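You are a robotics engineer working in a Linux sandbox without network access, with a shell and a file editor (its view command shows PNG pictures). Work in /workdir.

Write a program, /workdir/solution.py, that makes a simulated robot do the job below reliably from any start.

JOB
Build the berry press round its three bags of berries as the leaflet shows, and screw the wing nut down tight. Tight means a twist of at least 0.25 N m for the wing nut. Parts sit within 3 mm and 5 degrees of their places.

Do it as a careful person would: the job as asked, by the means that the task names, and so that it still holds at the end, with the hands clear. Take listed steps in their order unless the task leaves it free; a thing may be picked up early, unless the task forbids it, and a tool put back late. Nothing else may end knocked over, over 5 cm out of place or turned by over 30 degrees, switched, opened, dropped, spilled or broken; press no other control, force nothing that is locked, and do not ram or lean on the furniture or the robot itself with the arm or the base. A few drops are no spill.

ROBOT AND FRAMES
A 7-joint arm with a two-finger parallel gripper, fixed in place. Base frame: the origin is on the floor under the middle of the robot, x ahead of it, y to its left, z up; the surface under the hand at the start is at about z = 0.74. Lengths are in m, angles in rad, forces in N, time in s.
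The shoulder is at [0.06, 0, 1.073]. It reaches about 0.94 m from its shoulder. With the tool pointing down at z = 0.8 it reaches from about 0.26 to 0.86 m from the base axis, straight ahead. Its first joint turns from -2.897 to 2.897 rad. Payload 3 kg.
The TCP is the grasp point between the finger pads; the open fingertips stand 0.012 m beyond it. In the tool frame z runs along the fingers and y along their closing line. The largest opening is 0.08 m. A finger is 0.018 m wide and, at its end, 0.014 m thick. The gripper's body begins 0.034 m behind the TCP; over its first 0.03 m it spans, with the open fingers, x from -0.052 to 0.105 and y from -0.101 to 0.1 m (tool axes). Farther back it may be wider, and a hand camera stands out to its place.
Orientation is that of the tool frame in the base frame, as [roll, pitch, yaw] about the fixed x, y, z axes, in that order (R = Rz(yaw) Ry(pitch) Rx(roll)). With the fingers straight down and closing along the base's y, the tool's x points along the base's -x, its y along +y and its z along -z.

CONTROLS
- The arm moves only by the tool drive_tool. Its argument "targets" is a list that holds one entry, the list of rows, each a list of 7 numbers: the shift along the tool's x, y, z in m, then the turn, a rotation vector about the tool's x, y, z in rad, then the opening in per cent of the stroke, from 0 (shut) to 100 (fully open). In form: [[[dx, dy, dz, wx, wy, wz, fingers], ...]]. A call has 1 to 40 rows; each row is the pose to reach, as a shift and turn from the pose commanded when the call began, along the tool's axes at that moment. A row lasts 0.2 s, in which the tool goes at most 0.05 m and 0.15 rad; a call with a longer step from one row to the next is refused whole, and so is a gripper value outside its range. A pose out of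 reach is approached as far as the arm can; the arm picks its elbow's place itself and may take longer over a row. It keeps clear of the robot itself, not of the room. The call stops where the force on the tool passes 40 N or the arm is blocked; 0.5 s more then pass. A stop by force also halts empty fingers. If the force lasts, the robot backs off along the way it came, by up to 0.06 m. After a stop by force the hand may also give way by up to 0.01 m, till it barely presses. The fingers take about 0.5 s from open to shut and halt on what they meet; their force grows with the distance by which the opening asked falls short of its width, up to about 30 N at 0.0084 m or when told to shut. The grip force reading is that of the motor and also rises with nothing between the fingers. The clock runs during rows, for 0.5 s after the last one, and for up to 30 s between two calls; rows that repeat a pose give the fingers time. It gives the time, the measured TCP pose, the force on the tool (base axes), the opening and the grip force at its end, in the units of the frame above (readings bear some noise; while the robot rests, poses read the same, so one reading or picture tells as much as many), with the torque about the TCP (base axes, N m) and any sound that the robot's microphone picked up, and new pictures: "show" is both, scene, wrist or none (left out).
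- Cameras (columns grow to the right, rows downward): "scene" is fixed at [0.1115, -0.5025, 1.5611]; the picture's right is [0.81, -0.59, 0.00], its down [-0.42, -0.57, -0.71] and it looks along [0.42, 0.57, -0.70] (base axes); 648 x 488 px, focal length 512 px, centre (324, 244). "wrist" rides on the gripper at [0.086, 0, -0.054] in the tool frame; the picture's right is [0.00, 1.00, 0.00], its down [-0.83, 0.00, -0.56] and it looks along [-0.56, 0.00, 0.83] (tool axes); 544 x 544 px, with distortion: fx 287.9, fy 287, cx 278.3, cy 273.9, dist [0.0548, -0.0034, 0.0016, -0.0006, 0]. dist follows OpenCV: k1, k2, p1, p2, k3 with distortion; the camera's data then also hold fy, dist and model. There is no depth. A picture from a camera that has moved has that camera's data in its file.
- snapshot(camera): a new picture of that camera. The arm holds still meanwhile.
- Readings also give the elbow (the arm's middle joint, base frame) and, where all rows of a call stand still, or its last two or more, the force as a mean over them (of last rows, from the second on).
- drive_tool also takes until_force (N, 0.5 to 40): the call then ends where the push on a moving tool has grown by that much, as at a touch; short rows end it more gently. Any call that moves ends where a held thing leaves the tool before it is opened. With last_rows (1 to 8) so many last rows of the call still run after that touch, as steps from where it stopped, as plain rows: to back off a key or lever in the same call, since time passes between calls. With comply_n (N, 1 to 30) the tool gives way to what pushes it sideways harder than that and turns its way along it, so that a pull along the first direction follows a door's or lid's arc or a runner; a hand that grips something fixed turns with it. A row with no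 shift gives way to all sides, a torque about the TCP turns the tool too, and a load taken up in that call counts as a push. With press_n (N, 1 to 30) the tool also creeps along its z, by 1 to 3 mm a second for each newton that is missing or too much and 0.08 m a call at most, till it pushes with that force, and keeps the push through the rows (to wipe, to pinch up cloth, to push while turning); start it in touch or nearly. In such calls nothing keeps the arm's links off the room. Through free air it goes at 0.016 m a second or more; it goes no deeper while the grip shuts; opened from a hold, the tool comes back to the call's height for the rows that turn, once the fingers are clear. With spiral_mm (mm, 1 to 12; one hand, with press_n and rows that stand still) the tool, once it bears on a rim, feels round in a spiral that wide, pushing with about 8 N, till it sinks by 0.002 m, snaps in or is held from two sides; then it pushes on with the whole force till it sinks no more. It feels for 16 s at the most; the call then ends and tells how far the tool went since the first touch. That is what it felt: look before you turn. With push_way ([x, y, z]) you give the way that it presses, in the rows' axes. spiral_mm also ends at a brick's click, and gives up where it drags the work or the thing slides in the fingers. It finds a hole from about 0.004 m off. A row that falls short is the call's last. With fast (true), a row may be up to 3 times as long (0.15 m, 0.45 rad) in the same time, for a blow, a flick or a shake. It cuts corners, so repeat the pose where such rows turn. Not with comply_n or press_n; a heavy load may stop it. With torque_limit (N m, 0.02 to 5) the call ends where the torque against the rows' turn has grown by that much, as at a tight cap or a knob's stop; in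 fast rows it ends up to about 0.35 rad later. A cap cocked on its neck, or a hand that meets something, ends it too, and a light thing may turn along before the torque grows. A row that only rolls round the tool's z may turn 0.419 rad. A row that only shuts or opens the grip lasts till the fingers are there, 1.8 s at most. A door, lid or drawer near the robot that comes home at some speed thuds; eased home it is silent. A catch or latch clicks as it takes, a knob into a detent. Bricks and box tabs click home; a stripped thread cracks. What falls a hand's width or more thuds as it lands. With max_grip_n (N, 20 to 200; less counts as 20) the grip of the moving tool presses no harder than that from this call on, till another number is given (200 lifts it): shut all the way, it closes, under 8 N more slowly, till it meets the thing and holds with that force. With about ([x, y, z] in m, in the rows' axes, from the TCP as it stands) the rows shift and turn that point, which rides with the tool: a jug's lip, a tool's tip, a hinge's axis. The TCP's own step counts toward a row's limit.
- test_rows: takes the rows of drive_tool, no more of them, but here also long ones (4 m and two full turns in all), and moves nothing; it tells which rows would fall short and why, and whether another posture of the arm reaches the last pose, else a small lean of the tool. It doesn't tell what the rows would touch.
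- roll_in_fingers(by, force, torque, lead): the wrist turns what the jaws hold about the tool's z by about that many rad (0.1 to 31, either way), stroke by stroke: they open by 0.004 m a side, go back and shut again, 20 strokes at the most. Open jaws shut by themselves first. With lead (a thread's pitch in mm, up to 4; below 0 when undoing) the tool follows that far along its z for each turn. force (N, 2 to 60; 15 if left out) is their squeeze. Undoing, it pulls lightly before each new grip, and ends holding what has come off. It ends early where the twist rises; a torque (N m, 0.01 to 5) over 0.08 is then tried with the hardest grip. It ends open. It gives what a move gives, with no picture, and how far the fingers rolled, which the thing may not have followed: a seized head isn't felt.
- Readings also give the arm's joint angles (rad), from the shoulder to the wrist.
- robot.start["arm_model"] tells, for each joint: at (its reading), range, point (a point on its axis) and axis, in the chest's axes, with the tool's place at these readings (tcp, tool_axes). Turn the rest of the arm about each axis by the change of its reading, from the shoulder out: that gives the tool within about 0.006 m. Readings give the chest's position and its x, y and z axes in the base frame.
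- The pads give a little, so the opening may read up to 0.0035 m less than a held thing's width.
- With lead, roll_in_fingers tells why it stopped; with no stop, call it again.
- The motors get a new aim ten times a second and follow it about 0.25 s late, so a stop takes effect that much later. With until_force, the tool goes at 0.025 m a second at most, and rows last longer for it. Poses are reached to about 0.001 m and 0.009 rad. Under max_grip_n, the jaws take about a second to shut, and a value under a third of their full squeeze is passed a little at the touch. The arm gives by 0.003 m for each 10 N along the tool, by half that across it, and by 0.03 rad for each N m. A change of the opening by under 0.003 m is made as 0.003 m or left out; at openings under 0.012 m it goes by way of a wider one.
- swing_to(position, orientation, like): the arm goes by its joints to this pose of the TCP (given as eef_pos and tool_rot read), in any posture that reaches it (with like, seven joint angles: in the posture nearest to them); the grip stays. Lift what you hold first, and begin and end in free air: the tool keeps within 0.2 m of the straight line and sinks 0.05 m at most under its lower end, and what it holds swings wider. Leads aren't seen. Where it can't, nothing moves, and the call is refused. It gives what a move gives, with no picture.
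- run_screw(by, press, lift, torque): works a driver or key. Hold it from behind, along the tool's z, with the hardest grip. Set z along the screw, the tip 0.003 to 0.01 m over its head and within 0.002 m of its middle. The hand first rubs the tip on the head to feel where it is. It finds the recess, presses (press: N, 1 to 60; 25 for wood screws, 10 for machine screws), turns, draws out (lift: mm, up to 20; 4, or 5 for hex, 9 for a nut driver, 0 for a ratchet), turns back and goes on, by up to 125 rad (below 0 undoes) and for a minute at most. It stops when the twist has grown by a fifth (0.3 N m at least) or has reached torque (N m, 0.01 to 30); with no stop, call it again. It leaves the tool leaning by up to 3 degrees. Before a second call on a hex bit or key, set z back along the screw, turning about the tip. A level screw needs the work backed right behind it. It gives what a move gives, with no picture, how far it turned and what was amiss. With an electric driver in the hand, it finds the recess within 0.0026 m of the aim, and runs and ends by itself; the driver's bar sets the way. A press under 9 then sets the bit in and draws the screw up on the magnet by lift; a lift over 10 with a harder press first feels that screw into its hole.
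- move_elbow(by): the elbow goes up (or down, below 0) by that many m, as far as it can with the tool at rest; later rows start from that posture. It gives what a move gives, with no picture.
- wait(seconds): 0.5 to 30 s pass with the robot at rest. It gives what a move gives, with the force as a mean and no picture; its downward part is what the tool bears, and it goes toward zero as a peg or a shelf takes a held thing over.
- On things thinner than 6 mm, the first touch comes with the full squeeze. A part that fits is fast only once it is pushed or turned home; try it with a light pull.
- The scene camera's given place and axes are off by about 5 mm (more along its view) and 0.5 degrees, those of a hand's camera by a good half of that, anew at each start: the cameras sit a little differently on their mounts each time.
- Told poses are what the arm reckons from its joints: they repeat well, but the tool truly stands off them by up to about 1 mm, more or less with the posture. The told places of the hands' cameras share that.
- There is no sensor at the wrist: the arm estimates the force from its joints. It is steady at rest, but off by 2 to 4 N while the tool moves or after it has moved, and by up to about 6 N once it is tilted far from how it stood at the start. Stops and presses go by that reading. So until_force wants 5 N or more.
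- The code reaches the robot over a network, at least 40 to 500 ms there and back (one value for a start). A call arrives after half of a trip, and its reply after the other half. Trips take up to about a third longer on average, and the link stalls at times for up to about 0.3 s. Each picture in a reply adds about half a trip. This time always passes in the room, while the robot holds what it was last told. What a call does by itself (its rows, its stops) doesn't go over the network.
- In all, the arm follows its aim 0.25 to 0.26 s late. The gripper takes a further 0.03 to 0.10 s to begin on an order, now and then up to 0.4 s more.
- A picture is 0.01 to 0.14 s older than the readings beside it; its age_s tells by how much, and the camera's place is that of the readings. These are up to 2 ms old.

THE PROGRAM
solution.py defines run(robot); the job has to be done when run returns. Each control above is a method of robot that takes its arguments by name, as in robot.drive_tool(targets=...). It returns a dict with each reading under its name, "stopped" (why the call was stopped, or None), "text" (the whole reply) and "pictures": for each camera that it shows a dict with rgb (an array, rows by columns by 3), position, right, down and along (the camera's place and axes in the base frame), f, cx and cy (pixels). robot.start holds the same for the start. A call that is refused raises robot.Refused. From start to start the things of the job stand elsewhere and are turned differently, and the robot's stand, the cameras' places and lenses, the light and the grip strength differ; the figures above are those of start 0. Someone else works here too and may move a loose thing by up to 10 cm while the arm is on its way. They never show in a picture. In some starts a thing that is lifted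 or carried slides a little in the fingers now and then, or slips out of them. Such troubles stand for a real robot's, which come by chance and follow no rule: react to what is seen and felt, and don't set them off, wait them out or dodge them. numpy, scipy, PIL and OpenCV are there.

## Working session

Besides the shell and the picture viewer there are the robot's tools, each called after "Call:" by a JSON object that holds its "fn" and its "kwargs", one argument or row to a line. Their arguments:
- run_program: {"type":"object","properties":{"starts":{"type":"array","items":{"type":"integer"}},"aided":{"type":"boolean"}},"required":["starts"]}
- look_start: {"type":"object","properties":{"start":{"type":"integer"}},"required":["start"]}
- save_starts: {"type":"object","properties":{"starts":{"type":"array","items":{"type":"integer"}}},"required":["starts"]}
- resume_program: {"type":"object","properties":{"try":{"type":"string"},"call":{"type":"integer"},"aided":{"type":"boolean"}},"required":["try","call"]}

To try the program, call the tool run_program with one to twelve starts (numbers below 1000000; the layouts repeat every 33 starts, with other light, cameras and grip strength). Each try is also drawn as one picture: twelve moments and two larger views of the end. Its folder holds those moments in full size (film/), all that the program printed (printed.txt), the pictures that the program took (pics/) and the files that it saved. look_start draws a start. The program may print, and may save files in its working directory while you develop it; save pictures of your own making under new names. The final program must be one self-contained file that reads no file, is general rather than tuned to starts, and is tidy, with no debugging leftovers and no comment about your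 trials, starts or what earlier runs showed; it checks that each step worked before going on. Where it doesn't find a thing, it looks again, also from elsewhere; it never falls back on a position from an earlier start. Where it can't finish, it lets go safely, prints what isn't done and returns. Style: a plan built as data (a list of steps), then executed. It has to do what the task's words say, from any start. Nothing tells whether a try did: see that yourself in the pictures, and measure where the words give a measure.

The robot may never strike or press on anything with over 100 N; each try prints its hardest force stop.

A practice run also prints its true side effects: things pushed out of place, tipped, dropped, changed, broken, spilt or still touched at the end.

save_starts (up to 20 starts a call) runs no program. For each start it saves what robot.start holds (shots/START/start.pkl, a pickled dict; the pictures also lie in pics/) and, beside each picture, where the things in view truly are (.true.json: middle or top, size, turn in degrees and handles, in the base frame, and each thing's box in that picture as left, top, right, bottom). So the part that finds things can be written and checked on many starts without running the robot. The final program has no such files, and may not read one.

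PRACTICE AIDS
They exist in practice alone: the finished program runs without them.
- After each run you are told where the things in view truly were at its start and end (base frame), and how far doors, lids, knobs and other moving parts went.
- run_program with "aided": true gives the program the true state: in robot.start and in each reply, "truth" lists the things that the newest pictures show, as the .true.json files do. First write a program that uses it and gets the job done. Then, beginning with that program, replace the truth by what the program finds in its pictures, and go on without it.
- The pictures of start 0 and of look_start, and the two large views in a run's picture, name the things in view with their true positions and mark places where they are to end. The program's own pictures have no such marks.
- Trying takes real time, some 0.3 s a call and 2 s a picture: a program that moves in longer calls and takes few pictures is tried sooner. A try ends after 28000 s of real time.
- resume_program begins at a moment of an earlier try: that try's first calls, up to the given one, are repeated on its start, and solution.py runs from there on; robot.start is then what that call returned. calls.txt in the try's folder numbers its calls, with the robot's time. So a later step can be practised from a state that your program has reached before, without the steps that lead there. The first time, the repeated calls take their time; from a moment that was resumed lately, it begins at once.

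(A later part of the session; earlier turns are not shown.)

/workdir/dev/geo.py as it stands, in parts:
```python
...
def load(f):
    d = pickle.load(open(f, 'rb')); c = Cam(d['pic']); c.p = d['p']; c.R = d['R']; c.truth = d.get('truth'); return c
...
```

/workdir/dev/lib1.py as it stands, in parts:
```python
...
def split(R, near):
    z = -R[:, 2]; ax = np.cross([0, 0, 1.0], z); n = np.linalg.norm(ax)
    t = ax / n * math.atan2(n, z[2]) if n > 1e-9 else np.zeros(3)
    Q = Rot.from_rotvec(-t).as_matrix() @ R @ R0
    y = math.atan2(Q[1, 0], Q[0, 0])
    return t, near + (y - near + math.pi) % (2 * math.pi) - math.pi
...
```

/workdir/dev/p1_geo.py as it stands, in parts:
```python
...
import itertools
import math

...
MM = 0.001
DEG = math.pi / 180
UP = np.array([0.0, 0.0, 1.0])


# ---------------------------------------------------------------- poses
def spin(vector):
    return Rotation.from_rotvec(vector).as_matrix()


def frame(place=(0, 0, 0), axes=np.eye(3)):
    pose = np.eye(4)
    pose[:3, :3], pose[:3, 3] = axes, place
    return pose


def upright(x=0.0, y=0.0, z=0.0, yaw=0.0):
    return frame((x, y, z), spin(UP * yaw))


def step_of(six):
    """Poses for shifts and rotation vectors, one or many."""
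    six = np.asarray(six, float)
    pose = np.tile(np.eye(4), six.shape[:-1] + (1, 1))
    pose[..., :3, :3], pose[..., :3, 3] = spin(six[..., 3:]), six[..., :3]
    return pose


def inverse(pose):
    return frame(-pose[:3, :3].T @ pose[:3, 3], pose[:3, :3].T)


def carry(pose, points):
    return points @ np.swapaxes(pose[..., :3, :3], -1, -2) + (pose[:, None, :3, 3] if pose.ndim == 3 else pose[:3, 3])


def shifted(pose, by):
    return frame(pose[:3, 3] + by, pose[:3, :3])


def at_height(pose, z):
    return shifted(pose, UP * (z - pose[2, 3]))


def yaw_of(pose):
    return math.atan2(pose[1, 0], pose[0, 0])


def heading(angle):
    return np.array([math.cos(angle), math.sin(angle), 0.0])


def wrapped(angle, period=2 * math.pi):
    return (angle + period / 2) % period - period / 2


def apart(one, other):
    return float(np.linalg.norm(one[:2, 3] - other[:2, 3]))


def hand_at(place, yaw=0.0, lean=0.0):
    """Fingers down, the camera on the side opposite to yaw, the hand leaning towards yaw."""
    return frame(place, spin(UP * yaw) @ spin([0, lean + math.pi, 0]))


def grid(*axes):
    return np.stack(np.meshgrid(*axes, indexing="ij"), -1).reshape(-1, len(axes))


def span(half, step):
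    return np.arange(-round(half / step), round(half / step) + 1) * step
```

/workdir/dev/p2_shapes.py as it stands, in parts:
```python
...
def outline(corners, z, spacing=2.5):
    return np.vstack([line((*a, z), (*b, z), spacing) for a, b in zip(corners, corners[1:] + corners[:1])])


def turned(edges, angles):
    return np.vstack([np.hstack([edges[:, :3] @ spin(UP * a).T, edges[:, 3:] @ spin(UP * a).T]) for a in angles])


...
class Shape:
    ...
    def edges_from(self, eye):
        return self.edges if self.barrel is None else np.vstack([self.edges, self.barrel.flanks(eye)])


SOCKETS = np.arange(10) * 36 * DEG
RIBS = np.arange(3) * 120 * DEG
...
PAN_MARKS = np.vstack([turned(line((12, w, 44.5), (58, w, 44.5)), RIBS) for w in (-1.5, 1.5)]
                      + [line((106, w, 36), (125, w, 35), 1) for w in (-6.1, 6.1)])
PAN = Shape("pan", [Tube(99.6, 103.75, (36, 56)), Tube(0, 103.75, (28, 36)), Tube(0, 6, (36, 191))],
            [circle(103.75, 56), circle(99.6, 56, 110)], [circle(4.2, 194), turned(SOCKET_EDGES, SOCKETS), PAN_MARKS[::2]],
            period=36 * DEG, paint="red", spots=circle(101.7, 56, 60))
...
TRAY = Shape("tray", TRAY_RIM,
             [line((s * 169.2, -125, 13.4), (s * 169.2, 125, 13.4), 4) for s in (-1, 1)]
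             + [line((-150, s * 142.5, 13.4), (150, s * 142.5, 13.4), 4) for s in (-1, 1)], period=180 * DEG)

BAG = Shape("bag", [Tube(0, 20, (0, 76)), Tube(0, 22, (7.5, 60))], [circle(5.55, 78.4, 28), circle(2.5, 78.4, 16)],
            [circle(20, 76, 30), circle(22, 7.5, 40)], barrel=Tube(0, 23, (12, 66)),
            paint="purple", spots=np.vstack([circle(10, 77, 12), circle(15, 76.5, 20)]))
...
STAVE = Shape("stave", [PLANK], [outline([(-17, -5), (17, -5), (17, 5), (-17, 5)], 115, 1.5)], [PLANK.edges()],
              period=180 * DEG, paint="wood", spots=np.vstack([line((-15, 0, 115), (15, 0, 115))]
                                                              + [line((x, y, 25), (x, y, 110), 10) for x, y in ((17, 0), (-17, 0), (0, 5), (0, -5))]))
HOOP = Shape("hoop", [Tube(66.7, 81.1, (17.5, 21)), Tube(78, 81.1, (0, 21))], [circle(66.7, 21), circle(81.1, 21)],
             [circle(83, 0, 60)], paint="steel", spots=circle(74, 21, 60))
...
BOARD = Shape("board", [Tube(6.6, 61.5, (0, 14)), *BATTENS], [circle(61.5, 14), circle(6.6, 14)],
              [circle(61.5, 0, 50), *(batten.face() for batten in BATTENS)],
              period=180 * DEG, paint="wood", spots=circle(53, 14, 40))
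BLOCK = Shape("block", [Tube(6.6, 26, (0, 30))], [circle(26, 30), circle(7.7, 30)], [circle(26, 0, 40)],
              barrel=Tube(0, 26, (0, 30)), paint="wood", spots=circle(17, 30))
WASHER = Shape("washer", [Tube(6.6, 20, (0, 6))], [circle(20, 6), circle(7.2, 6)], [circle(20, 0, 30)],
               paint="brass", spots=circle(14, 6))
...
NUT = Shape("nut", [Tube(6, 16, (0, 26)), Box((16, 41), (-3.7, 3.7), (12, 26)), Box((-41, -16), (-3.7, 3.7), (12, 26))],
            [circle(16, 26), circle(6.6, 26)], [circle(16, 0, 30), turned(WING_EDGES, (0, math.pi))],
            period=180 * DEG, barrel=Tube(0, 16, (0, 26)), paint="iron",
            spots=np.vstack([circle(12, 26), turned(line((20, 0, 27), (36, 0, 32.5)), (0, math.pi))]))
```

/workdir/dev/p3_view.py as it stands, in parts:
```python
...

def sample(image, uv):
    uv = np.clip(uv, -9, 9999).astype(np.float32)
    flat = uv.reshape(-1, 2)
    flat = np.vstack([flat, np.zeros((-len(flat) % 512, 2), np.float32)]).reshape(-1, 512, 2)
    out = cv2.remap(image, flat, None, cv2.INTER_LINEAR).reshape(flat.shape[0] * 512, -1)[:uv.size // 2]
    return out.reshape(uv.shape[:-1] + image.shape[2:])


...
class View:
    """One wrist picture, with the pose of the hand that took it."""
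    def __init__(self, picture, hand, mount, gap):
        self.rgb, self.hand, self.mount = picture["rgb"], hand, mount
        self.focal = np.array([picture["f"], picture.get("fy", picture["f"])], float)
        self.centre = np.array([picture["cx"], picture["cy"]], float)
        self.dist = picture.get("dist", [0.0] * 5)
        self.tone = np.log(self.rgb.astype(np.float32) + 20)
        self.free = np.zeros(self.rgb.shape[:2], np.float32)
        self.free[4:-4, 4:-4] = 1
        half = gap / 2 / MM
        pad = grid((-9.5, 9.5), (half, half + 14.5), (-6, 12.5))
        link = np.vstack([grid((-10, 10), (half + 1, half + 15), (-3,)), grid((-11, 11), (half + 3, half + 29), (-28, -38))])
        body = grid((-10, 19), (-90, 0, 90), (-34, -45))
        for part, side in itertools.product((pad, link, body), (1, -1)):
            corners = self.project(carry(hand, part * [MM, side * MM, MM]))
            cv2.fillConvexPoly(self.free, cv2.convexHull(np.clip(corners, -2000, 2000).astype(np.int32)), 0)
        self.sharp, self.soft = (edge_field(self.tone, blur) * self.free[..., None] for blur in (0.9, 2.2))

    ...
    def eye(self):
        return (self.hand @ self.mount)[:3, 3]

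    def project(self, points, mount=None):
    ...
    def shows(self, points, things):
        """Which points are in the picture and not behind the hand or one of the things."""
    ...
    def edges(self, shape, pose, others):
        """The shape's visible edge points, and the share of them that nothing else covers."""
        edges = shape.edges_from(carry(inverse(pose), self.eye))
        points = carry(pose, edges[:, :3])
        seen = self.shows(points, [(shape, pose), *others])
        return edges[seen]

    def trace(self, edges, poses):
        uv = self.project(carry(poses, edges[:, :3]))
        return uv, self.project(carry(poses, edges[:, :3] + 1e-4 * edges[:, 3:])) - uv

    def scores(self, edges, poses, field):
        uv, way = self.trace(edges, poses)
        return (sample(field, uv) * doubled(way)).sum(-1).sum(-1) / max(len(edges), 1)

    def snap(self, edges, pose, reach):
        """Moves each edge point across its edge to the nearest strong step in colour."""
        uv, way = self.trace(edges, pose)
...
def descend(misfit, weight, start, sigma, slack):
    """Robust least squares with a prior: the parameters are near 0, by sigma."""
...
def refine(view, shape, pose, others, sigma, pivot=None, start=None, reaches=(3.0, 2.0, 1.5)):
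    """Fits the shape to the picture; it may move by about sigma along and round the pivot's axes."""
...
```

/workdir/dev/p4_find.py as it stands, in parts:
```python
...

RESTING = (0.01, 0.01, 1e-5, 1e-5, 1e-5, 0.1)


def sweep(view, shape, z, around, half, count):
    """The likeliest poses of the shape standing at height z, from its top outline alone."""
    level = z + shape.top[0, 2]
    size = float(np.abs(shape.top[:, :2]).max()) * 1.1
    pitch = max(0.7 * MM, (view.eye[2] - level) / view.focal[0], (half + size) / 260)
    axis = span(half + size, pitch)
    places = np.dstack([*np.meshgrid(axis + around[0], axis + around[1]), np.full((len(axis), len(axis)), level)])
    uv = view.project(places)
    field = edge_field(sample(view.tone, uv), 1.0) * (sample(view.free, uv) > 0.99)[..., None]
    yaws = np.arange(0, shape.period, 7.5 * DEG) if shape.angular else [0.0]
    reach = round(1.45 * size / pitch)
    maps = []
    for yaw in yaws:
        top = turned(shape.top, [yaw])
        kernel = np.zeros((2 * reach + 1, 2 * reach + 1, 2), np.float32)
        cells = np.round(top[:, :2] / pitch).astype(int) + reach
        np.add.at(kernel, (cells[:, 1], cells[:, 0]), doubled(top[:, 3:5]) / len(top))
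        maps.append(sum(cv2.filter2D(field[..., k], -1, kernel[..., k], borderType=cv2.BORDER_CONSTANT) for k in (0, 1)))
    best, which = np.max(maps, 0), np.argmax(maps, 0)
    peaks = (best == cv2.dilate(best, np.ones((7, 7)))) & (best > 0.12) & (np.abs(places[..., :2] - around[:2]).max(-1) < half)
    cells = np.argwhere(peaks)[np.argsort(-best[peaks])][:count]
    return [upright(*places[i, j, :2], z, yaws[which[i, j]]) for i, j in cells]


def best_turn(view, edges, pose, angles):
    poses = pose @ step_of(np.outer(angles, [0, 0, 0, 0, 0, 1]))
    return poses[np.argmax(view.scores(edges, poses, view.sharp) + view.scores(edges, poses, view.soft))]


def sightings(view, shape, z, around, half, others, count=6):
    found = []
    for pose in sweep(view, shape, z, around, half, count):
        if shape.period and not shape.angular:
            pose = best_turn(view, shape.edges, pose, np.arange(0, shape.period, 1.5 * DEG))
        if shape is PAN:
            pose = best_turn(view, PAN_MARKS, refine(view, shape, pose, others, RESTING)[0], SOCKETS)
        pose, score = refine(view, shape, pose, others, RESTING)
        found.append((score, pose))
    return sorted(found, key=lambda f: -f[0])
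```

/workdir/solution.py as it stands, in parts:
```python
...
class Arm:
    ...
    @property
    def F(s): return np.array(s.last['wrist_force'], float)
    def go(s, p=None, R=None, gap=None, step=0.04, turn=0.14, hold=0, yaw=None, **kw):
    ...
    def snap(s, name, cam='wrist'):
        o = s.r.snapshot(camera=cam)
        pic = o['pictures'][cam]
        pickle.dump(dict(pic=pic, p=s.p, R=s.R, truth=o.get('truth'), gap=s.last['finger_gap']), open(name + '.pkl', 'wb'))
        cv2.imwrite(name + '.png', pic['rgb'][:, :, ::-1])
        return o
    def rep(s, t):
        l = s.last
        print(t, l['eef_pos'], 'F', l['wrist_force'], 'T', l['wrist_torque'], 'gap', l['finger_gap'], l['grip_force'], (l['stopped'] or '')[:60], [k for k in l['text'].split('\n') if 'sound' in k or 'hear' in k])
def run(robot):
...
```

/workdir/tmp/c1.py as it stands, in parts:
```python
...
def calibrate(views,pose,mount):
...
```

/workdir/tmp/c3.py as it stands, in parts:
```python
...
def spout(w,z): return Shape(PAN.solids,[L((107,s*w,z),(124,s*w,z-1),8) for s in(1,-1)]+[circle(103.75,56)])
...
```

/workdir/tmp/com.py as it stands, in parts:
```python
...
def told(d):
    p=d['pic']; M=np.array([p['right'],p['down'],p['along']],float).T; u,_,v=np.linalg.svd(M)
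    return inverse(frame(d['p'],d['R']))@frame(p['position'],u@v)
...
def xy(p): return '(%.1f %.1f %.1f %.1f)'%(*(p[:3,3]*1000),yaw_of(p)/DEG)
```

```bash
cd /workdir && cat > tmp/c5.py <<'E'
exec(open('/workdir/tmp/com.py').read())
nom=frame((.086,0,-.054),np.array([[0,1,0],[-.8273,0,-.5618],[-.5618,0,.8273]]).T)
for st in (3,13,24):
    s0=pickle.load(open(f'/workdir/shots/{st}/start.pkl','rb'))
    ds=[('start',dict(pic=s0['pictures']['wrist'],p=s0['eef_pos'],R=Rotation.from_euler('xyz',s0['tool_rot']).as_matrix()))]+[(n,pickle.load(open(R+f'010_start{st}/{n}.pkl','rb'))) for n in 'over parts cal0 cal1 cal2 cal3 cal4 tray180 tray0'.split()]
    for n,d in ds:
        t=told(d); print(st,n,d['R']@(t[:3,3]-nom[:3,3])*1000,Rotation.from_matrix(t[:3,:3]@nom[:3,:3].T).as_rotvec()*1000)
print({k:v for k,v in d['pic'].items() if k!='rgb'})
E
python tmp/c5.py
```

```text
3 start [ 0.1   0.73 -0.1 ] [-0.83  1.25 -1.8 ]
3 over [0.1  0.83 0.  ] [-0.95  1.16 -1.38]
3 parts [ 0.43  1.04 -0.4 ] [ 1.02  0.8  -2.2 ]
3 cal0 [-0.01  0.95 -0.31] [ 1.68 -0.51 -1.53]
3 cal1 [ 0.07  0.66 -0.02] [-1.27  0.8  -0.21]
3 cal2 [ 0.18  0.74 -0.36] [-0.48  1.28 -1.07]
3 cal3 [ 0.06  0.63 -0.14] [-1.12 -1.89 -0.58]
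3 cal4 [ 0.58  0.71 -0.06] [ 1.29 -2.1  -1.12]
3 tray180 [ 0.37  0.74 -0.03] [ 1.77 -1.52 -0.63]
3 tray0 [ 0.16  0.39 -0.23] [-0.19  0.6  -2.4 ]
13 start [0.7  0.65 0.  ] [-0.02  1.03 -0.84]
13 over [0.5  0.15 0.  ] [ 0.13  0.44 -0.99]
13 parts [0.6  0.21 0.18] [ 1.35  0.59 -0.07]
13 cal0 [ 0.63  0.58 -0.3 ] [ 0.42 -1.15  0.23]
13 cal1 [ 0.6   0.49 -0.29] [ 0.69 -0.08 -0.35]
13 cal2 [ 0.7   0.72 -0.24] [0.51 0.26 0.29]
13 cal3 [0.57 0.29 0.02] [-0.01  0.02 -0.44]
13 cal4 [ 1.17  0.39 -0.43] [-1.07 -2.12 -0.24]
13 tray180 [1.08 0.38 0.03] [-0.   -0.94 -0.23]
13 tray0 [ 0.44  0.52 -0.1 ] [-0.79 -0.59 -0.68]
24 start [ 0.4   0.53 -0.2 ] [ 1.02 -0.    0.2 ]
24 over [ 0.69  0.4  -0.57] [ 0.81 -1.5   1.86]
24 parts [0.83 0.76 0.  ] [ 1.12 -0.5   2.54]
24 cal0 [ 1.04  0.96 -0.27] [-0.67 -1.77  1.94]
24 cal1 [ 0.8   0.69 -0.19] [ 0.42  0.41 -0.38]
24 cal2 [ 0.5   0.56 -0.54] [ 0.94 -0.8   1.69]
24 cal3 [ 0.69  0.69 -0.38] [-1.65  0.01  0.06]
24 cal4 [ 1.23  0.89 -0.27] [ 0.04 -1.41  0.4 ]
24 tray180 [ 1.01  0.4  -0.33] [-1.41 -0.11  2.34]
24 tray0 [ 0.73  0.28 -0.2 ] [0.47 0.82 0.99]
{'position': array([0.46, 0.47, 1.08]), 'right': array([-0.34,  0.94,  0.  ]), 'down': array([0.78, 0.28, 0.56]), 'along': array([ 0.53,  0.19, -0.83]), 'f': 287.9, 'cx': 278.3, 'cy': 273.9, 'fy': 287.0, 'dist': array([ 0.05, -0.  ,  0.  , -0.  ,  0.  ]), 'model': 'radial', 'age_s': 0.096}
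```

```bash
cd /workdir && python - <<'E'
s=open('dev/p4_find.py').read()
s=s.replace('''RESTING = (0.01, 0.01, 1e-5, 1e-5, 1e-5, 0.1)
''','''RESTING = (0.01, 0.01, 1e-5, 1e-5, 1e-5, 0.1)
ROUGHLY_RESTING = (0.01, 0.01, 0.004, 0.004, 0.004, 0.1)
''')
s=s.replace("others, count=6):","others, count=6, sigma=RESTING):").replace("others, RESTING)","others, sigma)")
s+='''def calibrate(views, poses, mount):
    """The camera's true seat on the hand and the pan's pose, from views of the pan with a fit each."""
    guess = at_height(upright(*np.mean([pose[:3, 3] for pose in poses], 0), yaw_of(poses[-1])), TABLE)
    sigma = np.array([2 * MM] * 3 + [0.003] * 3 + [0.02, 0.02, MM, 0.1])
    values = np.zeros(10)
    for reach in (2.0, 2.0, 1.5, 1.5):
        edges = [view.edges(PAN, pose, []) for view, pose in zip(views, poses)]
        snapped = [view.snap(seen, pose, reach) for view, seen, pose in zip(views, edges, poses)]

        def misfit(x):
            seat, pan = mount @ step_of(x[:6]), guess @ upright(*x[6:])
            return np.concatenate([((view.project(carry(pan, seen[:, :3]), seat) - found) * normal).sum(1)
                                   for view, seen, (found, normal, _) in zip(views, edges, snapped)])

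        for slack in (4.0, reach / 3):
            values = descend(misfit, np.concatenate([weight for *_, weight in snapped]) / 4, values, sigma, slack)
        poses = [guess @ upright(*values[6:])] * len(views)
        for view in views:
            view.mount = mount @ step_of(values[:6])
    return views[0].mount, poses[0]


'''
open('dev/p4_find.py','w').write(s)
s=open('dev/p1_geo.py').read()
s=s.replace("UP = np.array([0.0, 0.0, 1.0])\n","UP = np.array([0.0, 0.0, 1.0])\nTABLE = 0.74\n")
open('dev/p1_geo.py','w').write(s)
E
cat > tmp/c6.py <<'E'
exec(open('/workdir/tmp/com.py').read())
M={}
for st in (0,3,6,13,14,15,19,24,29):
    r=R+(f'010_start{st}/' if st else '006_start0/')
    m0=view(r+'cal2.pkl').mount
    vs=[view(r+f'cal{i}.pkl',m0) for i in range(5 if st else 9)]
    ps=[sightings(v,PAN,.74,v.hand[:3,3],.2,[],3,ROUGHLY_RESTING)[0] for v in vs]
    print(st,' pan',[(xy(p[1]),round(p[0],2)) for p in ps[:5]])
    m,p=calibrate(vs,[p[1] for p in ps],m0); M[st]=m; d=inverse(m0)@m
    print(' cal',d[:3,3]*1000,Rotation.from_matrix(d[:3,:3]).as_rotvec()*1000,xy(p),np.array([1000*apart(refine(v,PAN,p,[],RESTING)[0],p) for v in vs]))
    if not st: continue
    for nm in ('tray0','tray180'):
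        v=view(r+nm+'.pkl',m)
        for s,n in ((BAG,8),(STAVE,40)):
            T=np.array([t['centre'][:2] for t in v.truth if s.name in t['name']])
            f=sightings(v,s,.744,np.array([.66,.42]),.25,[],n); d=[np.linalg.norm(T-g[1][:2,3],axis=1).min()*1000 for g in f]
            print(' ',nm,s.name,' '.join('%.2f:%.1f'%(g[0],e) for g,e in list(zip(f,d))[:11 if s is STAVE else 4]))
pickle.dump(M,open('/workdir/tmp/mounts.pkl','wb'))
E
python tmp/c6.py
```

```text
0  pan [('(617.9 94.7 738.9 -175.2)', 0.95), ('(620.5 89.7 738.9 -175.0)', 0.87), ('(617.9 94.6 738.9 -175.1)', 0.95), ('(613.8 92.2 738.8 -175.1)', 0.92), ('(616.2 88.5 738.9 -67.1)', 0.84)]
 cal [-2.01 -0.49 -1.35] [-1.04 -3.57 -1.39] (617.1 91.4 739.8 -175.2) [0.11 0.43 0.03 0.07 0.32 0.16 0.18 0.18 0.05]
3  pan [('(582.1 257.0 740.9 -19.7)', 0.89), ('(581.1 251.4 742.0 -19.6)', 0.9), ('(580.8 251.8 740.5 -19.7)', 0.93), ('(585.9 250.0 741.4 -19.7)', 0.91), ('(587.5 255.0 740.9 -19.7)', 0.87)]
 cal [1.67 1.14 1.86] [-4.78  1.35 -3.72] (584.1 253.4 740.4 -19.5) [0.2  0.15 0.11 0.09 0.12]
  tray0 bag 0.72:0.5 0.66:1.0 0.59:0.6 0.34:28.6
  tray0 stave 0.81:0.5 0.81:0.6 0.80:0.2 0.80:0.7 0.77:1.1 0.76:0.2 0.76:0.2 0.70:0.5 0.66:1.3 0.59:42.9 0.58:33.4
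  tray180 bag 0.23:348.5 0.23:379.1 0.18:374.2 0.17:84.5
  tray180 stave 0.86:1.2 0.85:0.4 0.84:0.4 0.84:0.3 0.84:0.8 0.77:0.7 0.71:0.7 0.67:1.4 0.64:6.0 0.50:13.8 0.48:31.2
6  pan [('(555.8 262.9 739.4 -174.4)', 0.87), ('(551.4 260.1 741.0 -174.3)', 0.92), ('(552.3 260.4 738.8 -174.4)', 0.93), ('(554.6 255.5 740.2 -174.4)', 0.91), ('(559.1 258.6 739.3 -174.3)', 0.88)]
 cal [-1.47  3.35  0.48] [-1.69  1.7   1.46] (555.5 259.4 741.0 -174.4) [0.16 0.04 0.2  0.08 0.11]
  tray0 bag 0.71:0.9 0.69:0.7 0.58:0.8 0.31:28.7
  tray0 stave 0.82:0.9 0.78:0.2 0.77:0.2 0.76:0.3 0.71:0.7 0.71:0.4 0.71:0.7 0.70:0.1 0.53:61.4 0.46:12.3 0.46:65.4
  tray180 bag 0.22:246.0 0.18:370.4 0.16:344.1 0.14:255.4
  tray180 stave 0.85:0.4 0.82:0.9 0.81:0.2 0.79:0.4 0.78:0.9 0.76:0.3 0.53:27.3 0.53:13.5 0.47:29.7 0.40:10.6 0.38:31.2
13  pan [('(534.0 171.6 735.7 155.1)', 0.85), ('(532.4 172.3 735.3 -97.3)', 0.93), ('(534.8 172.8 735.9 -97.2)', 0.93), ('(533.0 172.6 735.2 -97.1)', 0.92), ('(532.8 172.2 735.7 -97.2)', 0.89)]
 cal [-0.74  0.01 -4.06] [-4.71  2.01 -2.15] (533.4 172.4 739.4 -97.0) [0.15 0.26 0.02 0.26 0.13]
  tray0 bag 0.71:0.7 0.70:1.2 0.55:1.9 0.34:31.9
  tray0 stave 0.81:1.0 0.78:1.3 0.77:0.4 0.76:2.2 0.75:1.8 0.73:0.8 0.69:1.5 0.67:2.0 0.55:59.5 0.52:2.6 0.51:13.7
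  tray180 bag 0.19:243.9 0.17:277.9 0.15:267.7 0.15:233.4
  tray180 stave 0.84:0.9 0.83:0.7 0.83:0.3 0.82:0.6 0.82:1.0 0.80:1.0 0.77:1.3 0.46:30.7 0.42:18.5 0.35:23.9 0.34:153.6
14  pan [('(488.4 154.0 742.0 100.0)', 0.88), ('(476.2 157.3 737.6 -150.4)', 0.73), ('(477.1 154.8 742.2 -151.9)', 0.94), ('(475.6 147.5 738.3 -150.4)', 0.73), ('(488.1 141.6 742.3 -151.9)', 0.86)]
 cal [-5.35  1.73  4.63] [-3.77 -2.31 -3.76] (482.7 148.1 740.0 -151.7) [0.18 0.07 0.2  0.14 0.4 ]
  tray0 bag 0.68:0.7 0.67:0.7 0.66:0.1 0.43:31.1
  tray0 stave 0.80:0.5 0.79:0.4 0.76:0.6 0.74:0.6 0.70:0.8 0.69:1.2 0.69:0.9 0.68:0.4 0.61:2.2 0.52:8.4 0.51:62.8
  tray180 bag 0.22:273.2 0.21:283.6 0.10:85.2 0.10:245.6
  tray180 stave 0.82:0.1 0.82:0.3 0.80:0.9 0.79:0.5 0.78:0.7 0.76:0.7 0.76:0.9 0.70:0.6 0.35:17.0 0.33:172.4 0.33:27.9
15  pan [('(653.9 49.2 736.5 -18.0)', 0.64), ('(651.8 49.5 731.2 91.1)', 0.86), ('(655.0 50.6 734.3 -17.0)', 0.83), ('(651.3 48.3 731.2 -16.9)', 0.92), ('(653.4 45.0 736.3 -16.4)', 0.64)]
 cal [-1.35  1.22 -8.43] [-3.79 -0.63 -1.12] (652.7 47.8 739.7 -16.8) [0.33 0.11 0.31 0.32 0.1 ]
  tray0 bag 0.69:0.6 0.66:0.6 0.59:0.4 0.32:30.1
  tray0 stave 0.79:0.8 0.76:0.4 0.75:2.0 0.74:1.4 0.71:1.2 0.70:1.9 0.68:1.5 0.68:0.8 0.64:14.7 0.61:12.0 0.61:2.4
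  tray180 bag 0.25:158.0 0.23:88.0 0.18:348.7 0.15:91.7
  tray180 stave 0.82:0.9 0.80:0.1 0.79:0.4 0.79:0.1 0.78:0.5 0.75:0.4 0.75:0.5 0.69:0.1 0.64:0.9 0.51:6.5 0.48:15.1
19  pan [('(601.8 207.7 736.6 15.5)', 0.71), ('(599.0 211.7 736.8 13.4)', 0.83), ('(595.5 208.8 741.5 14.7)', 0.94), ('(596.0 206.2 742.3 14.6)', 0.92), ('(598.3 209.2 736.9 15.4)', 0.71)]
 cal [-0.03  0.64  3.06] [ 0.55 -5.49  2.49] (597.9 207.8 739.7 14.4) [0.62 0.07 0.43 0.22 0.26]
  tray0 bag 0.71:1.6 0.69:1.6 0.61:1.7 0.21:164.3
  tray0 stave 0.82:1.7 0.78:1.9 0.77:1.1 0.76:2.1 0.73:1.2 0.72:1.0 0.72:2.1 0.71:1.6 0.70:2.5 0.50:13.0 0.49:142.3
  tray180 bag 0.30:89.0 0.26:354.0 0.14:247.3 0.11:237.6
  tray180 stave 0.84:0.2 0.81:0.5 0.80:0.8 0.80:1.0 0.79:2.2 0.73:0.8 0.69:1.6 0.66:3.6 0.38:30.8 0.37:110.7 0.35:134.9
24  pan [('(608.9 226.3 734.3 99.5)', 0.9), ('(607.1 229.4 734.1 99.4)', 0.93), ('(609.8 229.3 734.6 99.4)', 0.92), ('(606.3 227.8 734.1 99.4)', 0.93), ('(610.0 225.8 739.3 98.5)', 0.63)]
 cal [-2.13  0.24 -5.09] [-3.95  1.19  2.26] (607.7 227.6 739.1 99.3) [0.33 0.19 0.19 0.26 0.19]
  tray0 bag 0.72:0.9 0.70:1.8 0.60:1.4 0.26:33.9
  tray0 stave 0.81:2.0 0.79:1.1 0.76:1.8 0.75:1.3 0.74:1.0 0.73:1.6 0.71:0.4 0.70:1.4 0.67:2.3 0.52:12.7 0.51:35.7
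  tray180 bag 0.28:224.7 0.26:160.4 0.24:87.5 0.22:342.9
  tray180 stave 0.83:0.9 0.83:0.5 0.82:0.6 0.82:1.6 0.81:0.6 0.78:0.4 0.76:0.8 0.66:3.3 0.65:1.0 0.40:34.7 0.40:18.6
29  pan [('(605.2 119.9 735.9 -179.6)', 0.86), ('(605.3 121.6 735.0 -179.5)', 0.92), ('(607.8 121.9 736.3 -179.4)', 0.92), ('(605.2 123.1 735.7 -179.4)', 0.9), ('(602.9 121.8 735.8 -179.6)', 0.88)]
 cal [-0.21 -1.32 -4.9 ] [-5.42  1.27 -1.9 ] (605.0 121.9 739.7 -179.3) [0.08 0.1  0.07 0.09 0.12]
  tray0 bag 0.70:0.3 0.66:0.3 0.56:0.2 0.30:22.6
  tray0 stave 0.79:1.0 0.78:0.5 0.75:1.3 0.75:0.4 0.75:0.4 0.73:0.7 0.71:0.9 0.66:1.3 0.57:62.7 0.51:58.9 0.47:34.1
  tray180 bag 0.27:219.9 0.22:208.6 0.21:88.1 0.13:89.4
  tray180 stave 0.83:2.1 0.82:1.1 0.82:1.2 0.79:2.0 0.77:0.8 0.74:1.3 0.69:1.4 0.63:1.2 0.44:16.7 0.42:18.5 0.41:31.8
```

```bash
cd /workdir && df -h . | tail -1; du -sh runs/013_start0; ls runs/013_start0/pics | head -4; ls runs/010_start3/pics | head -5; head -5 runs/010_start3/calls.txt; cat > tmp/c7.py <<'E'
exec(open('/workdir/tmp/com.py').read())
M=pickle.load(open('/workdir/tmp/mounts.pkl','rb'))
for st in (0,13,14,15):
    r=R+(f'010_start{st}/' if st else '006_start0/')
    for i in (0,1,4):
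        v=view(r+f'cal{i}.pkl',M[st]); s,p=sightings(v,PAN,.74,v.hand[:3,3],.2,[],3)[0]
        out=[]
        for a in SOCKETS:
            q=p@upright(yaw=a); e=PAN_MARKS[v.shows(carry(q,PAN_MARKS[:,:3]),[(PAN,q)])]
            out.append(v.scores(e,q,v.sharp))
        print(st,i,xy(p),np.array(out))
E
python tmp/c7.py
```

```text
/dev/vda        252G  2.0G   80G   3% /
53M	runs/013_start0
328_wrist.json
328_wrist.png
331_wrist.json
331_wrist.png
000_scene.json
000_scene.png
000_wrist.json
000_wrist.png
003_wrist.json
1 0.8 s drive_tool
2 3.1 s drive_tool
3 3.3 s snapshot
4 5.8 s drive_tool
5 6.0 s snapshot
0 0 (617.0 91.5 740.0 -175.2) [ 0.94 -0.04  0.02  0.35 -0.06 -0.13  0.06  0.29 -0.07 -0.04]
0 1 (617.4 91.2 740.0 -175.1) [ 0.69 -0.11 -0.06  0.23 -0.08  0.04  0.22  0.31 -0.01  0.05]
0 4 (616.9 91.7 740.0 -175.2) [ 0.73  0.03 -0.06  0.26  0.19 -0.09  0.03  0.28 -0.04 -0.07]
13 0 (533.5 172.4 740.0 155.3) [ 0.27 -0.01 -0.05  0.69 -0.07 -0.09  0.29  0.13 -0.01  0.08]
13 1 (533.3 172.2 740.0 -97.2) [ 0.79 -0.08 -0.16  0.23 -0.01 -0.08 -0.05  0.2  -0.05 -0.2 ]
13 4 (533.5 172.5 740.0 -97.1) [ 0.82  0.07  0.04  0.2   0.01 -0.02  0.06  0.22  0.08 -0.07]
14 0 (482.5 148.0 740.0 100.1) [ 0.37 -0.11  0.06  0.66 -0.16 -0.04  0.08 -0.1  -0.13  0.07]
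14 1 (482.7 148.0 740.0 -151.7) [ 0.81 -0.03 -0.08  0.2  -0.02 -0.19  0.12  0.4  -0.12  0.03]
14 4 (483.0 147.8 740.0 -151.8) [ 0.77 -0.12  0.03  0.33 -0.05 -0.09  0.07  0.37 -0.18  0.12]
15 0 (652.4 47.7 740.0 -16.7) [ 0.67  0.07  0.05  0.27  0.13  0.13 -0.09  0.24 -0.07  0.  ]
15 1 (652.7 47.8 740.0 -16.9) [ 0.6  -0.04 -0.11  0.17 -0.08  0.04 -0.08  0.1   0.01 -0.02]
15 4 (652.7 47.6 740.0 -16.8) [ 0.74 -0.16  0.08  0.34 -0.06 -0.    0.04  0.3  -0.07  0.05]
```

```bash
cd /workdir && python - <<'E'
s=open('dev/p3_view.py').read()
s=s.replace("link = np.vstack([grid((-10, 10), (half + 1, half + 15), (-3,)), grid((-11, 11), (half + 3, half + 29), (-28, -38))])",
"link = np.vstack([grid((-10, 10), (half + 1, half + 15), (-3,)), grid((-11, 11), (half + 7, half + 29), (-28, -38))])")
s=s.replace('''        """The shape's visible edge points, and the share of them that nothing else covers."""
        edges = shape.edges_from(carry(inverse(pose), self.eye))
        points = carry(pose, edges[:, :3])
        seen = self.shows(points, [(shape, pose), *others])
        return edges[seen]
''','''        edges = shape.edges_from(carry(inverse(pose), self.eye))
        return edges[self.shows(carry(pose, edges[:, :3]), [(shape, pose), *others])]

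    def painted(self, shape, pose, others):
        """Whether the picture has the shape's colour where the shape would be."""
        if shape.paint is None:
            return True
        spots = carry(pose, shape.spots + 0.2 * MM * UP)
        spots = spots[self.shows(spots, [(shape, pose), *others])]
        if not len(spots):
            return False
        red, green, blue = sample(self.tone, self.project(spots)).T
        glare = np.minimum(red, blue) > math.log(245)
        return np.mean(PAINTS[shape.paint](red - green, blue - green) | glare) >= 0.4
''')
s=s.replace('''def sample(image, uv):''','''PAINTS = {  # by the logarithms of red over green and blue over green
    "red": lambda r, b: (r + b > 0.15) & (b < 0.08),
    "purple": lambda r, b: (r > 0.15) & (b > -0.1),
    "wood": lambda r, b: (r - b > 0.17) & (b < -0.03) & (b > -0.85),
    "brass": lambda r, b: r - b > 0.5,
    "iron": lambda r, b: (abs(r) < 0.25) & (abs(b) < 0.2),
    "slate": lambda r, b: r - b < 0.1,
}


def sample(image, uv):''')
open('dev/p3_view.py','w').write(s)
s=open('dev/p2_shapes.py').read()
s=s.replace("for s in (-1, 1)], period=180 * DEG)","for s in (-1, 1)],\n             period=180 * DEG, paint=\"slate\", spots=outline([(-158, -132), (158, -132), (158, 132), (-158, 132)], 4, 20))")
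open('dev/p2_shapes.py','w').write(s)
s=open('dev/p4_find.py').read()
a=s.index('def best_turn'); b=s.index('def calibrate')
s=s[:a]+'''def spout_scores(view, pan, others):
    """How well the ribs and the spout fit for each of the turns that leave the sockets alike."""
    poses = [pan @ upright(yaw=angle) for angle in SOCKETS]
    return np.array([view.scores(PAN_MARKS[view.shows(carry(pose, PAN_MARKS[:, :3]), [(PAN, pose), *others])], pose, view.sharp)
                     for pose in poses])


def sightings(view, shape, z, around, half, others, count=6, sigma=RESTING):
    """Scores and poses of what looks like the shape standing at height z, the best first."""
    found = []
    for pose in sweep(view, shape, z, around, half, count):
        if shape.period and not shape.angular:
            poses = pose @ step_of(np.outer(np.arange(0, shape.period, 1.5 * DEG), [0, 0, 0, 0, 0, 1]))
            pose = poses[np.argmax(view.scores(shape.edges, poses, view.sharp + view.soft))]
        pose, score = refine(view, shape, pose, others, sigma)
        if shape is PAN:
            pose, score = refine(view, shape, pose @ upright(yaw=SOCKETS[np.argmax(spout_scores(view, pose, others))]), others, sigma)
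        if view.painted(shape, pose, others):
            in_sight = view.shows(carry(pose, shape.top[:, :3]), []).mean()
            found.append((score * min(1.0, in_sight / 0.6), pose))
    return sorted(found, key=lambda sighting: -sighting[0])


def track(view, shape, pose, others, offsets, sigma, pivot=None):
    """Fits a shape that is near the given pose, beginning from the best of a set of offsets."""
    pivot = frame(pose[:3, 3]) if pivot is None else pivot
    edges = view.edges(shape, pose, others)
    if len(edges) < 12:
        return pose, 0.0
    edges = edges[::max(1, len(edges) // 110)]
    scores = view.scores(edges, pivot @ step_of(offsets) @ inverse(pivot) @ pose, view.soft + view.sharp)
    cost = 0.02 * np.linalg.norm(offsets / np.array(sigma), axis=1)
    fits = [refine(view, shape, pose, others, sigma, pivot, start) for start in (np.zeros(6), offsets[np.argmax(scores - cost)])]
    return fits[1] if fits[1][1] > fits[0][1] + 0.03 else fits[0]


'''+s[b:]
s=s.replace("pitch = max(0.7 * MM, (view.eye[2] - level) / view.focal[0], (half + size) / 260)","pitch = max(0.7 * MM, (view.eye[2] - level) / view.focal[0], (half + size) / 260, size / 60)")
s=s.replace("np.arange(0, shape.period, 7.5 * DEG)","np.arange(0, shape.period, min(1.8 * pitch / size, 7.5 * DEG))")
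open('dev/p4_find.py','w').write(s)
E
cat > dev/p5_arm.py <<'E'
# ---------------------------------------------------------------- the arm

FULLY_OPEN = 0.08
SHOULDER = np.array([0.06, 0.0, 1.073])
LONGEST_STRETCH = 0.708
EASY_STRETCH = 0.69
TWIST_RANGE = (-108 * DEG, 198 * DEG)
HAND_BODY = np.vstack([grid((-18, 0, 18), span(100, 6.25), (-34,)), grid((-18, 18), span(100, 12.5), (-50, -70)),
                       grid((-52, -40, -28), (-16, -8, 0, 8, 16), (-45, -63, -82)), grid((75, 90, 105), (-13, 0, 13), (-52,)),
                       *(grid((x,), (-8, 0, 8), (z,)) for x, z in ((30, -86), (40, -83), (50, -79), (60, -75), (70, -71)))]) * MM


class Trouble(Exception):
    """Something did not go as planned; the step may be tried again."""


def hand_points(opening):
    half = opening / 2 / MM
    finger = np.vstack([grid((-9, 0, 9), (half, half + 7, half + 14), (12, 3, -6)),
                        grid((-10, 0, 10), (half + 6, half + 13, half + 20), (-18,)), grid((-11, 11), (half + 26,), (-28,))])
    return np.vstack([finger * MM, finger * [MM, -MM, MM], HAND_BODY])


def bearing(hand):
    return math.atan2(hand[1, 3] - SHOULDER[1], hand[0, 3] - SHOULDER[0])


def tilt_and_yaw(hand):
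    """Splits the hand's orientation; the yaw is unwrapped into the range of the last joint."""
    back = -hand[:3, 2]
    axis = np.cross(UP, back)
    tilt = axis / (np.linalg.norm(axis) + 1e-12) * math.atan2(np.linalg.norm(axis), back[2])
    yaw = yaw_of(spin(-tilt) @ hand[:3, :3] @ spin([0, math.pi, 0]))
    middle = bearing(hand) + sum(TWIST_RANGE) / 2
    return tilt, middle + wrapped(yaw - middle)


def stretch(hand):
    """How far the wrist's centre is from the shoulder."""
    along = hand[:3, 2]
    way = SHOULDER - (hand[:3, 3] - 0.207 * along)
    return math.hypot(np.linalg.norm(way - (way @ along) * along) - 0.088, way @ along)


def reachable(hand):
    return stretch(hand) < LONGEST_STRETCH and TWIST_RANGE[0] < tilt_and_yaw(hand)[1] - bearing(hand) < TWIST_RANGE[1]


def between(start, end, share):
    (tilt0, yaw0), (tilt1, yaw1) = tilt_and_yaw(start), tilt_and_yaw(end)
    level = hand_at(start[:3, 3] + share * (end[:3, 3] - start[:3, 3]), yaw0 + share * (yaw1 - yaw0))
    return frame(level[:3, 3], spin(tilt0 + share * (tilt1 - tilt0)) @ level[:3, :3])


def angle_between(one, other):
    return float(Rotation.from_matrix(one[:3, :3].T @ other[:3, :3]).magnitude())


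class Arm:
    def __init__(self, robot):
        self.robot, self.reading = robot, robot.start
        self.aim = self.pose
        self.opening = FULLY_OPEN
        picture = robot.start["pictures"]["wrist"]
        axes = Rotation.from_matrix(np.column_stack([picture[key] for key in ("right", "down", "along")])).as_matrix()
        self.mount = inverse(self.pose) @ frame(picture["position"], axes)

    @property
    def pose(self):
        return frame(self.reading["eef_pos"], Rotation.from_euler("xyz", self.reading["tool_rot"]).as_matrix())

    @property
    def gap(self):
        return self.reading["finger_gap"]

    def drive(self, poses, **options):
        """Sends poses as rows; tells why the arm stopped short, or None."""
        for first in range(0, len(poses), 40):
            batch = poses[first:first + 40]
            steps = [inverse(self.aim) @ pose for pose in batch]
            rows = [[*map(float, step[:3, 3]), *map(float, Rotation.from_matrix(step[:3, :3]).as_rotvec()),
                     100 * self.opening / FULLY_OPEN] for step in steps]
            try:
                self.reading = self.robot.drive_tool(targets=[rows], **options)
            except self.robot.Refused as refusal:
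                raise Trouble(f"a move was refused: {refusal}") from None
            self.aim = batch[-1]
            strayed = np.linalg.norm(self.pose[:3, 3] - self.aim[:3, 3]) > 5 * MM or angle_between(self.pose, self.aim) > 0.04
            if self.reading["stopped"] or strayed or "press_n" in options:
                self.aim = self.pose
            if self.reading["stopped"]:
                return self.reading["stopped"]
        return None

    def move(self, *targets, step=0.045, rest=1, **options):
        """Goes along straight lines through the targets."""
        poses, start = [], self.aim
        for target in targets:
            (tilt0, yaw0), (tilt1, yaw1) = tilt_and_yaw(start), tilt_and_yaw(target)
            count = math.ceil(max(np.linalg.norm(target[:3, 3] - start[:3, 3]) / step,
                                  (np.linalg.norm(tilt1 - tilt0) + abs(yaw1 - yaw0)) / 0.14, 1))
            poses += [between(start, target, (k + 1) / count) for k in range(count)] + [target] * rest
            start = target
        return self.drive(poses, **options)

    def shift(self, by, **options):
        return self.move(shifted(self.aim, by), **options)

    def feel(self, by, force=9.0):
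        """Shifts slowly and stops at a touch."""
        return self.shift(by, step=2.5 * MM, rest=0, until_force=force)

    def roll(self, angle, step=0.3, **options):
        count = math.ceil(abs(angle) / step)
        return self.drive([self.aim @ upright(yaw=angle * (k + 1) / count) for k in range(count)], **options)

    def jaws(self, opening):
        self.opening = min(opening, FULLY_OPEN)
        self.drive([self.aim] * 2)

    def centre(self, point, target):
        """Brings a point that rides with the hand over the target; a small hop frees the joints from sticking."""
        for _ in range(3):
            error = (target - carry(self.pose, point)) * [1, 1, 0]
            if np.linalg.norm(error) < 0.5 * MM:
                return
            self.move(shifted(self.aim, error + 4 * MM * UP), shifted(self.aim, error), rest=1)

    def look(self):
        return View(self.robot.snapshot(camera="wrist")["pictures"]["wrist"], self.pose, self.mount, self.gap)


E
cat > dev/p6_job.py <<'E'
# ---------------------------------------------------------------- the parts and how they are handled

@dataclass(eq=False)
class Part:
    """Heights are those of the part's underside above the table."""
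    shape: Shape
    count: int
    width: float            # between the pads
    slack: float            # how much wider the jaws open to take it
    grips: list             # poses of the hand in the part's frame
    turns: np.ndarray       # turns about its axis that are as good in its seat
    entry: float            # where it begins to enter its seat
    engaged: float          # from here down it may be let go
    levels: tuple = (4 * MM, 0.0)
    wobble: tuple = (2 * MM, 0.4 * MM, 2 * MM, 0.01, 0.05, 0.01)


@dataclass(eq=False)
class Thing:
    part: Part
    pose: np.ndarray


ALL_ROUND = np.arange(0, 360, 10) * DEG
BOTH_WAYS = np.array([0, math.pi])
FLOOR, SOCKET_TOP, STAVE_TOP, SPINDLE_TOP = 36 * MM, 51 * MM, 151 * MM, 194 * MM

BAGS = Part(BAG, 3, 46.5 * MM, 22 * MM, [hand_at(69 * MM * UP, yaw, lean * DEG) for lean in (13, 17, 21) for yaw in ALL_ROUND],
            ALL_ROUND, entry=SOCKET_TOP, engaged=FLOOR + 3.5 * MM)
STAVES = Part(STAVE, 10, 9.3 * MM, 18 * MM, [hand_at(115 * MM * UP, yaw, lean * DEG) for lean in (0, 10, 20, 30) for yaw in BOTH_WAYS],
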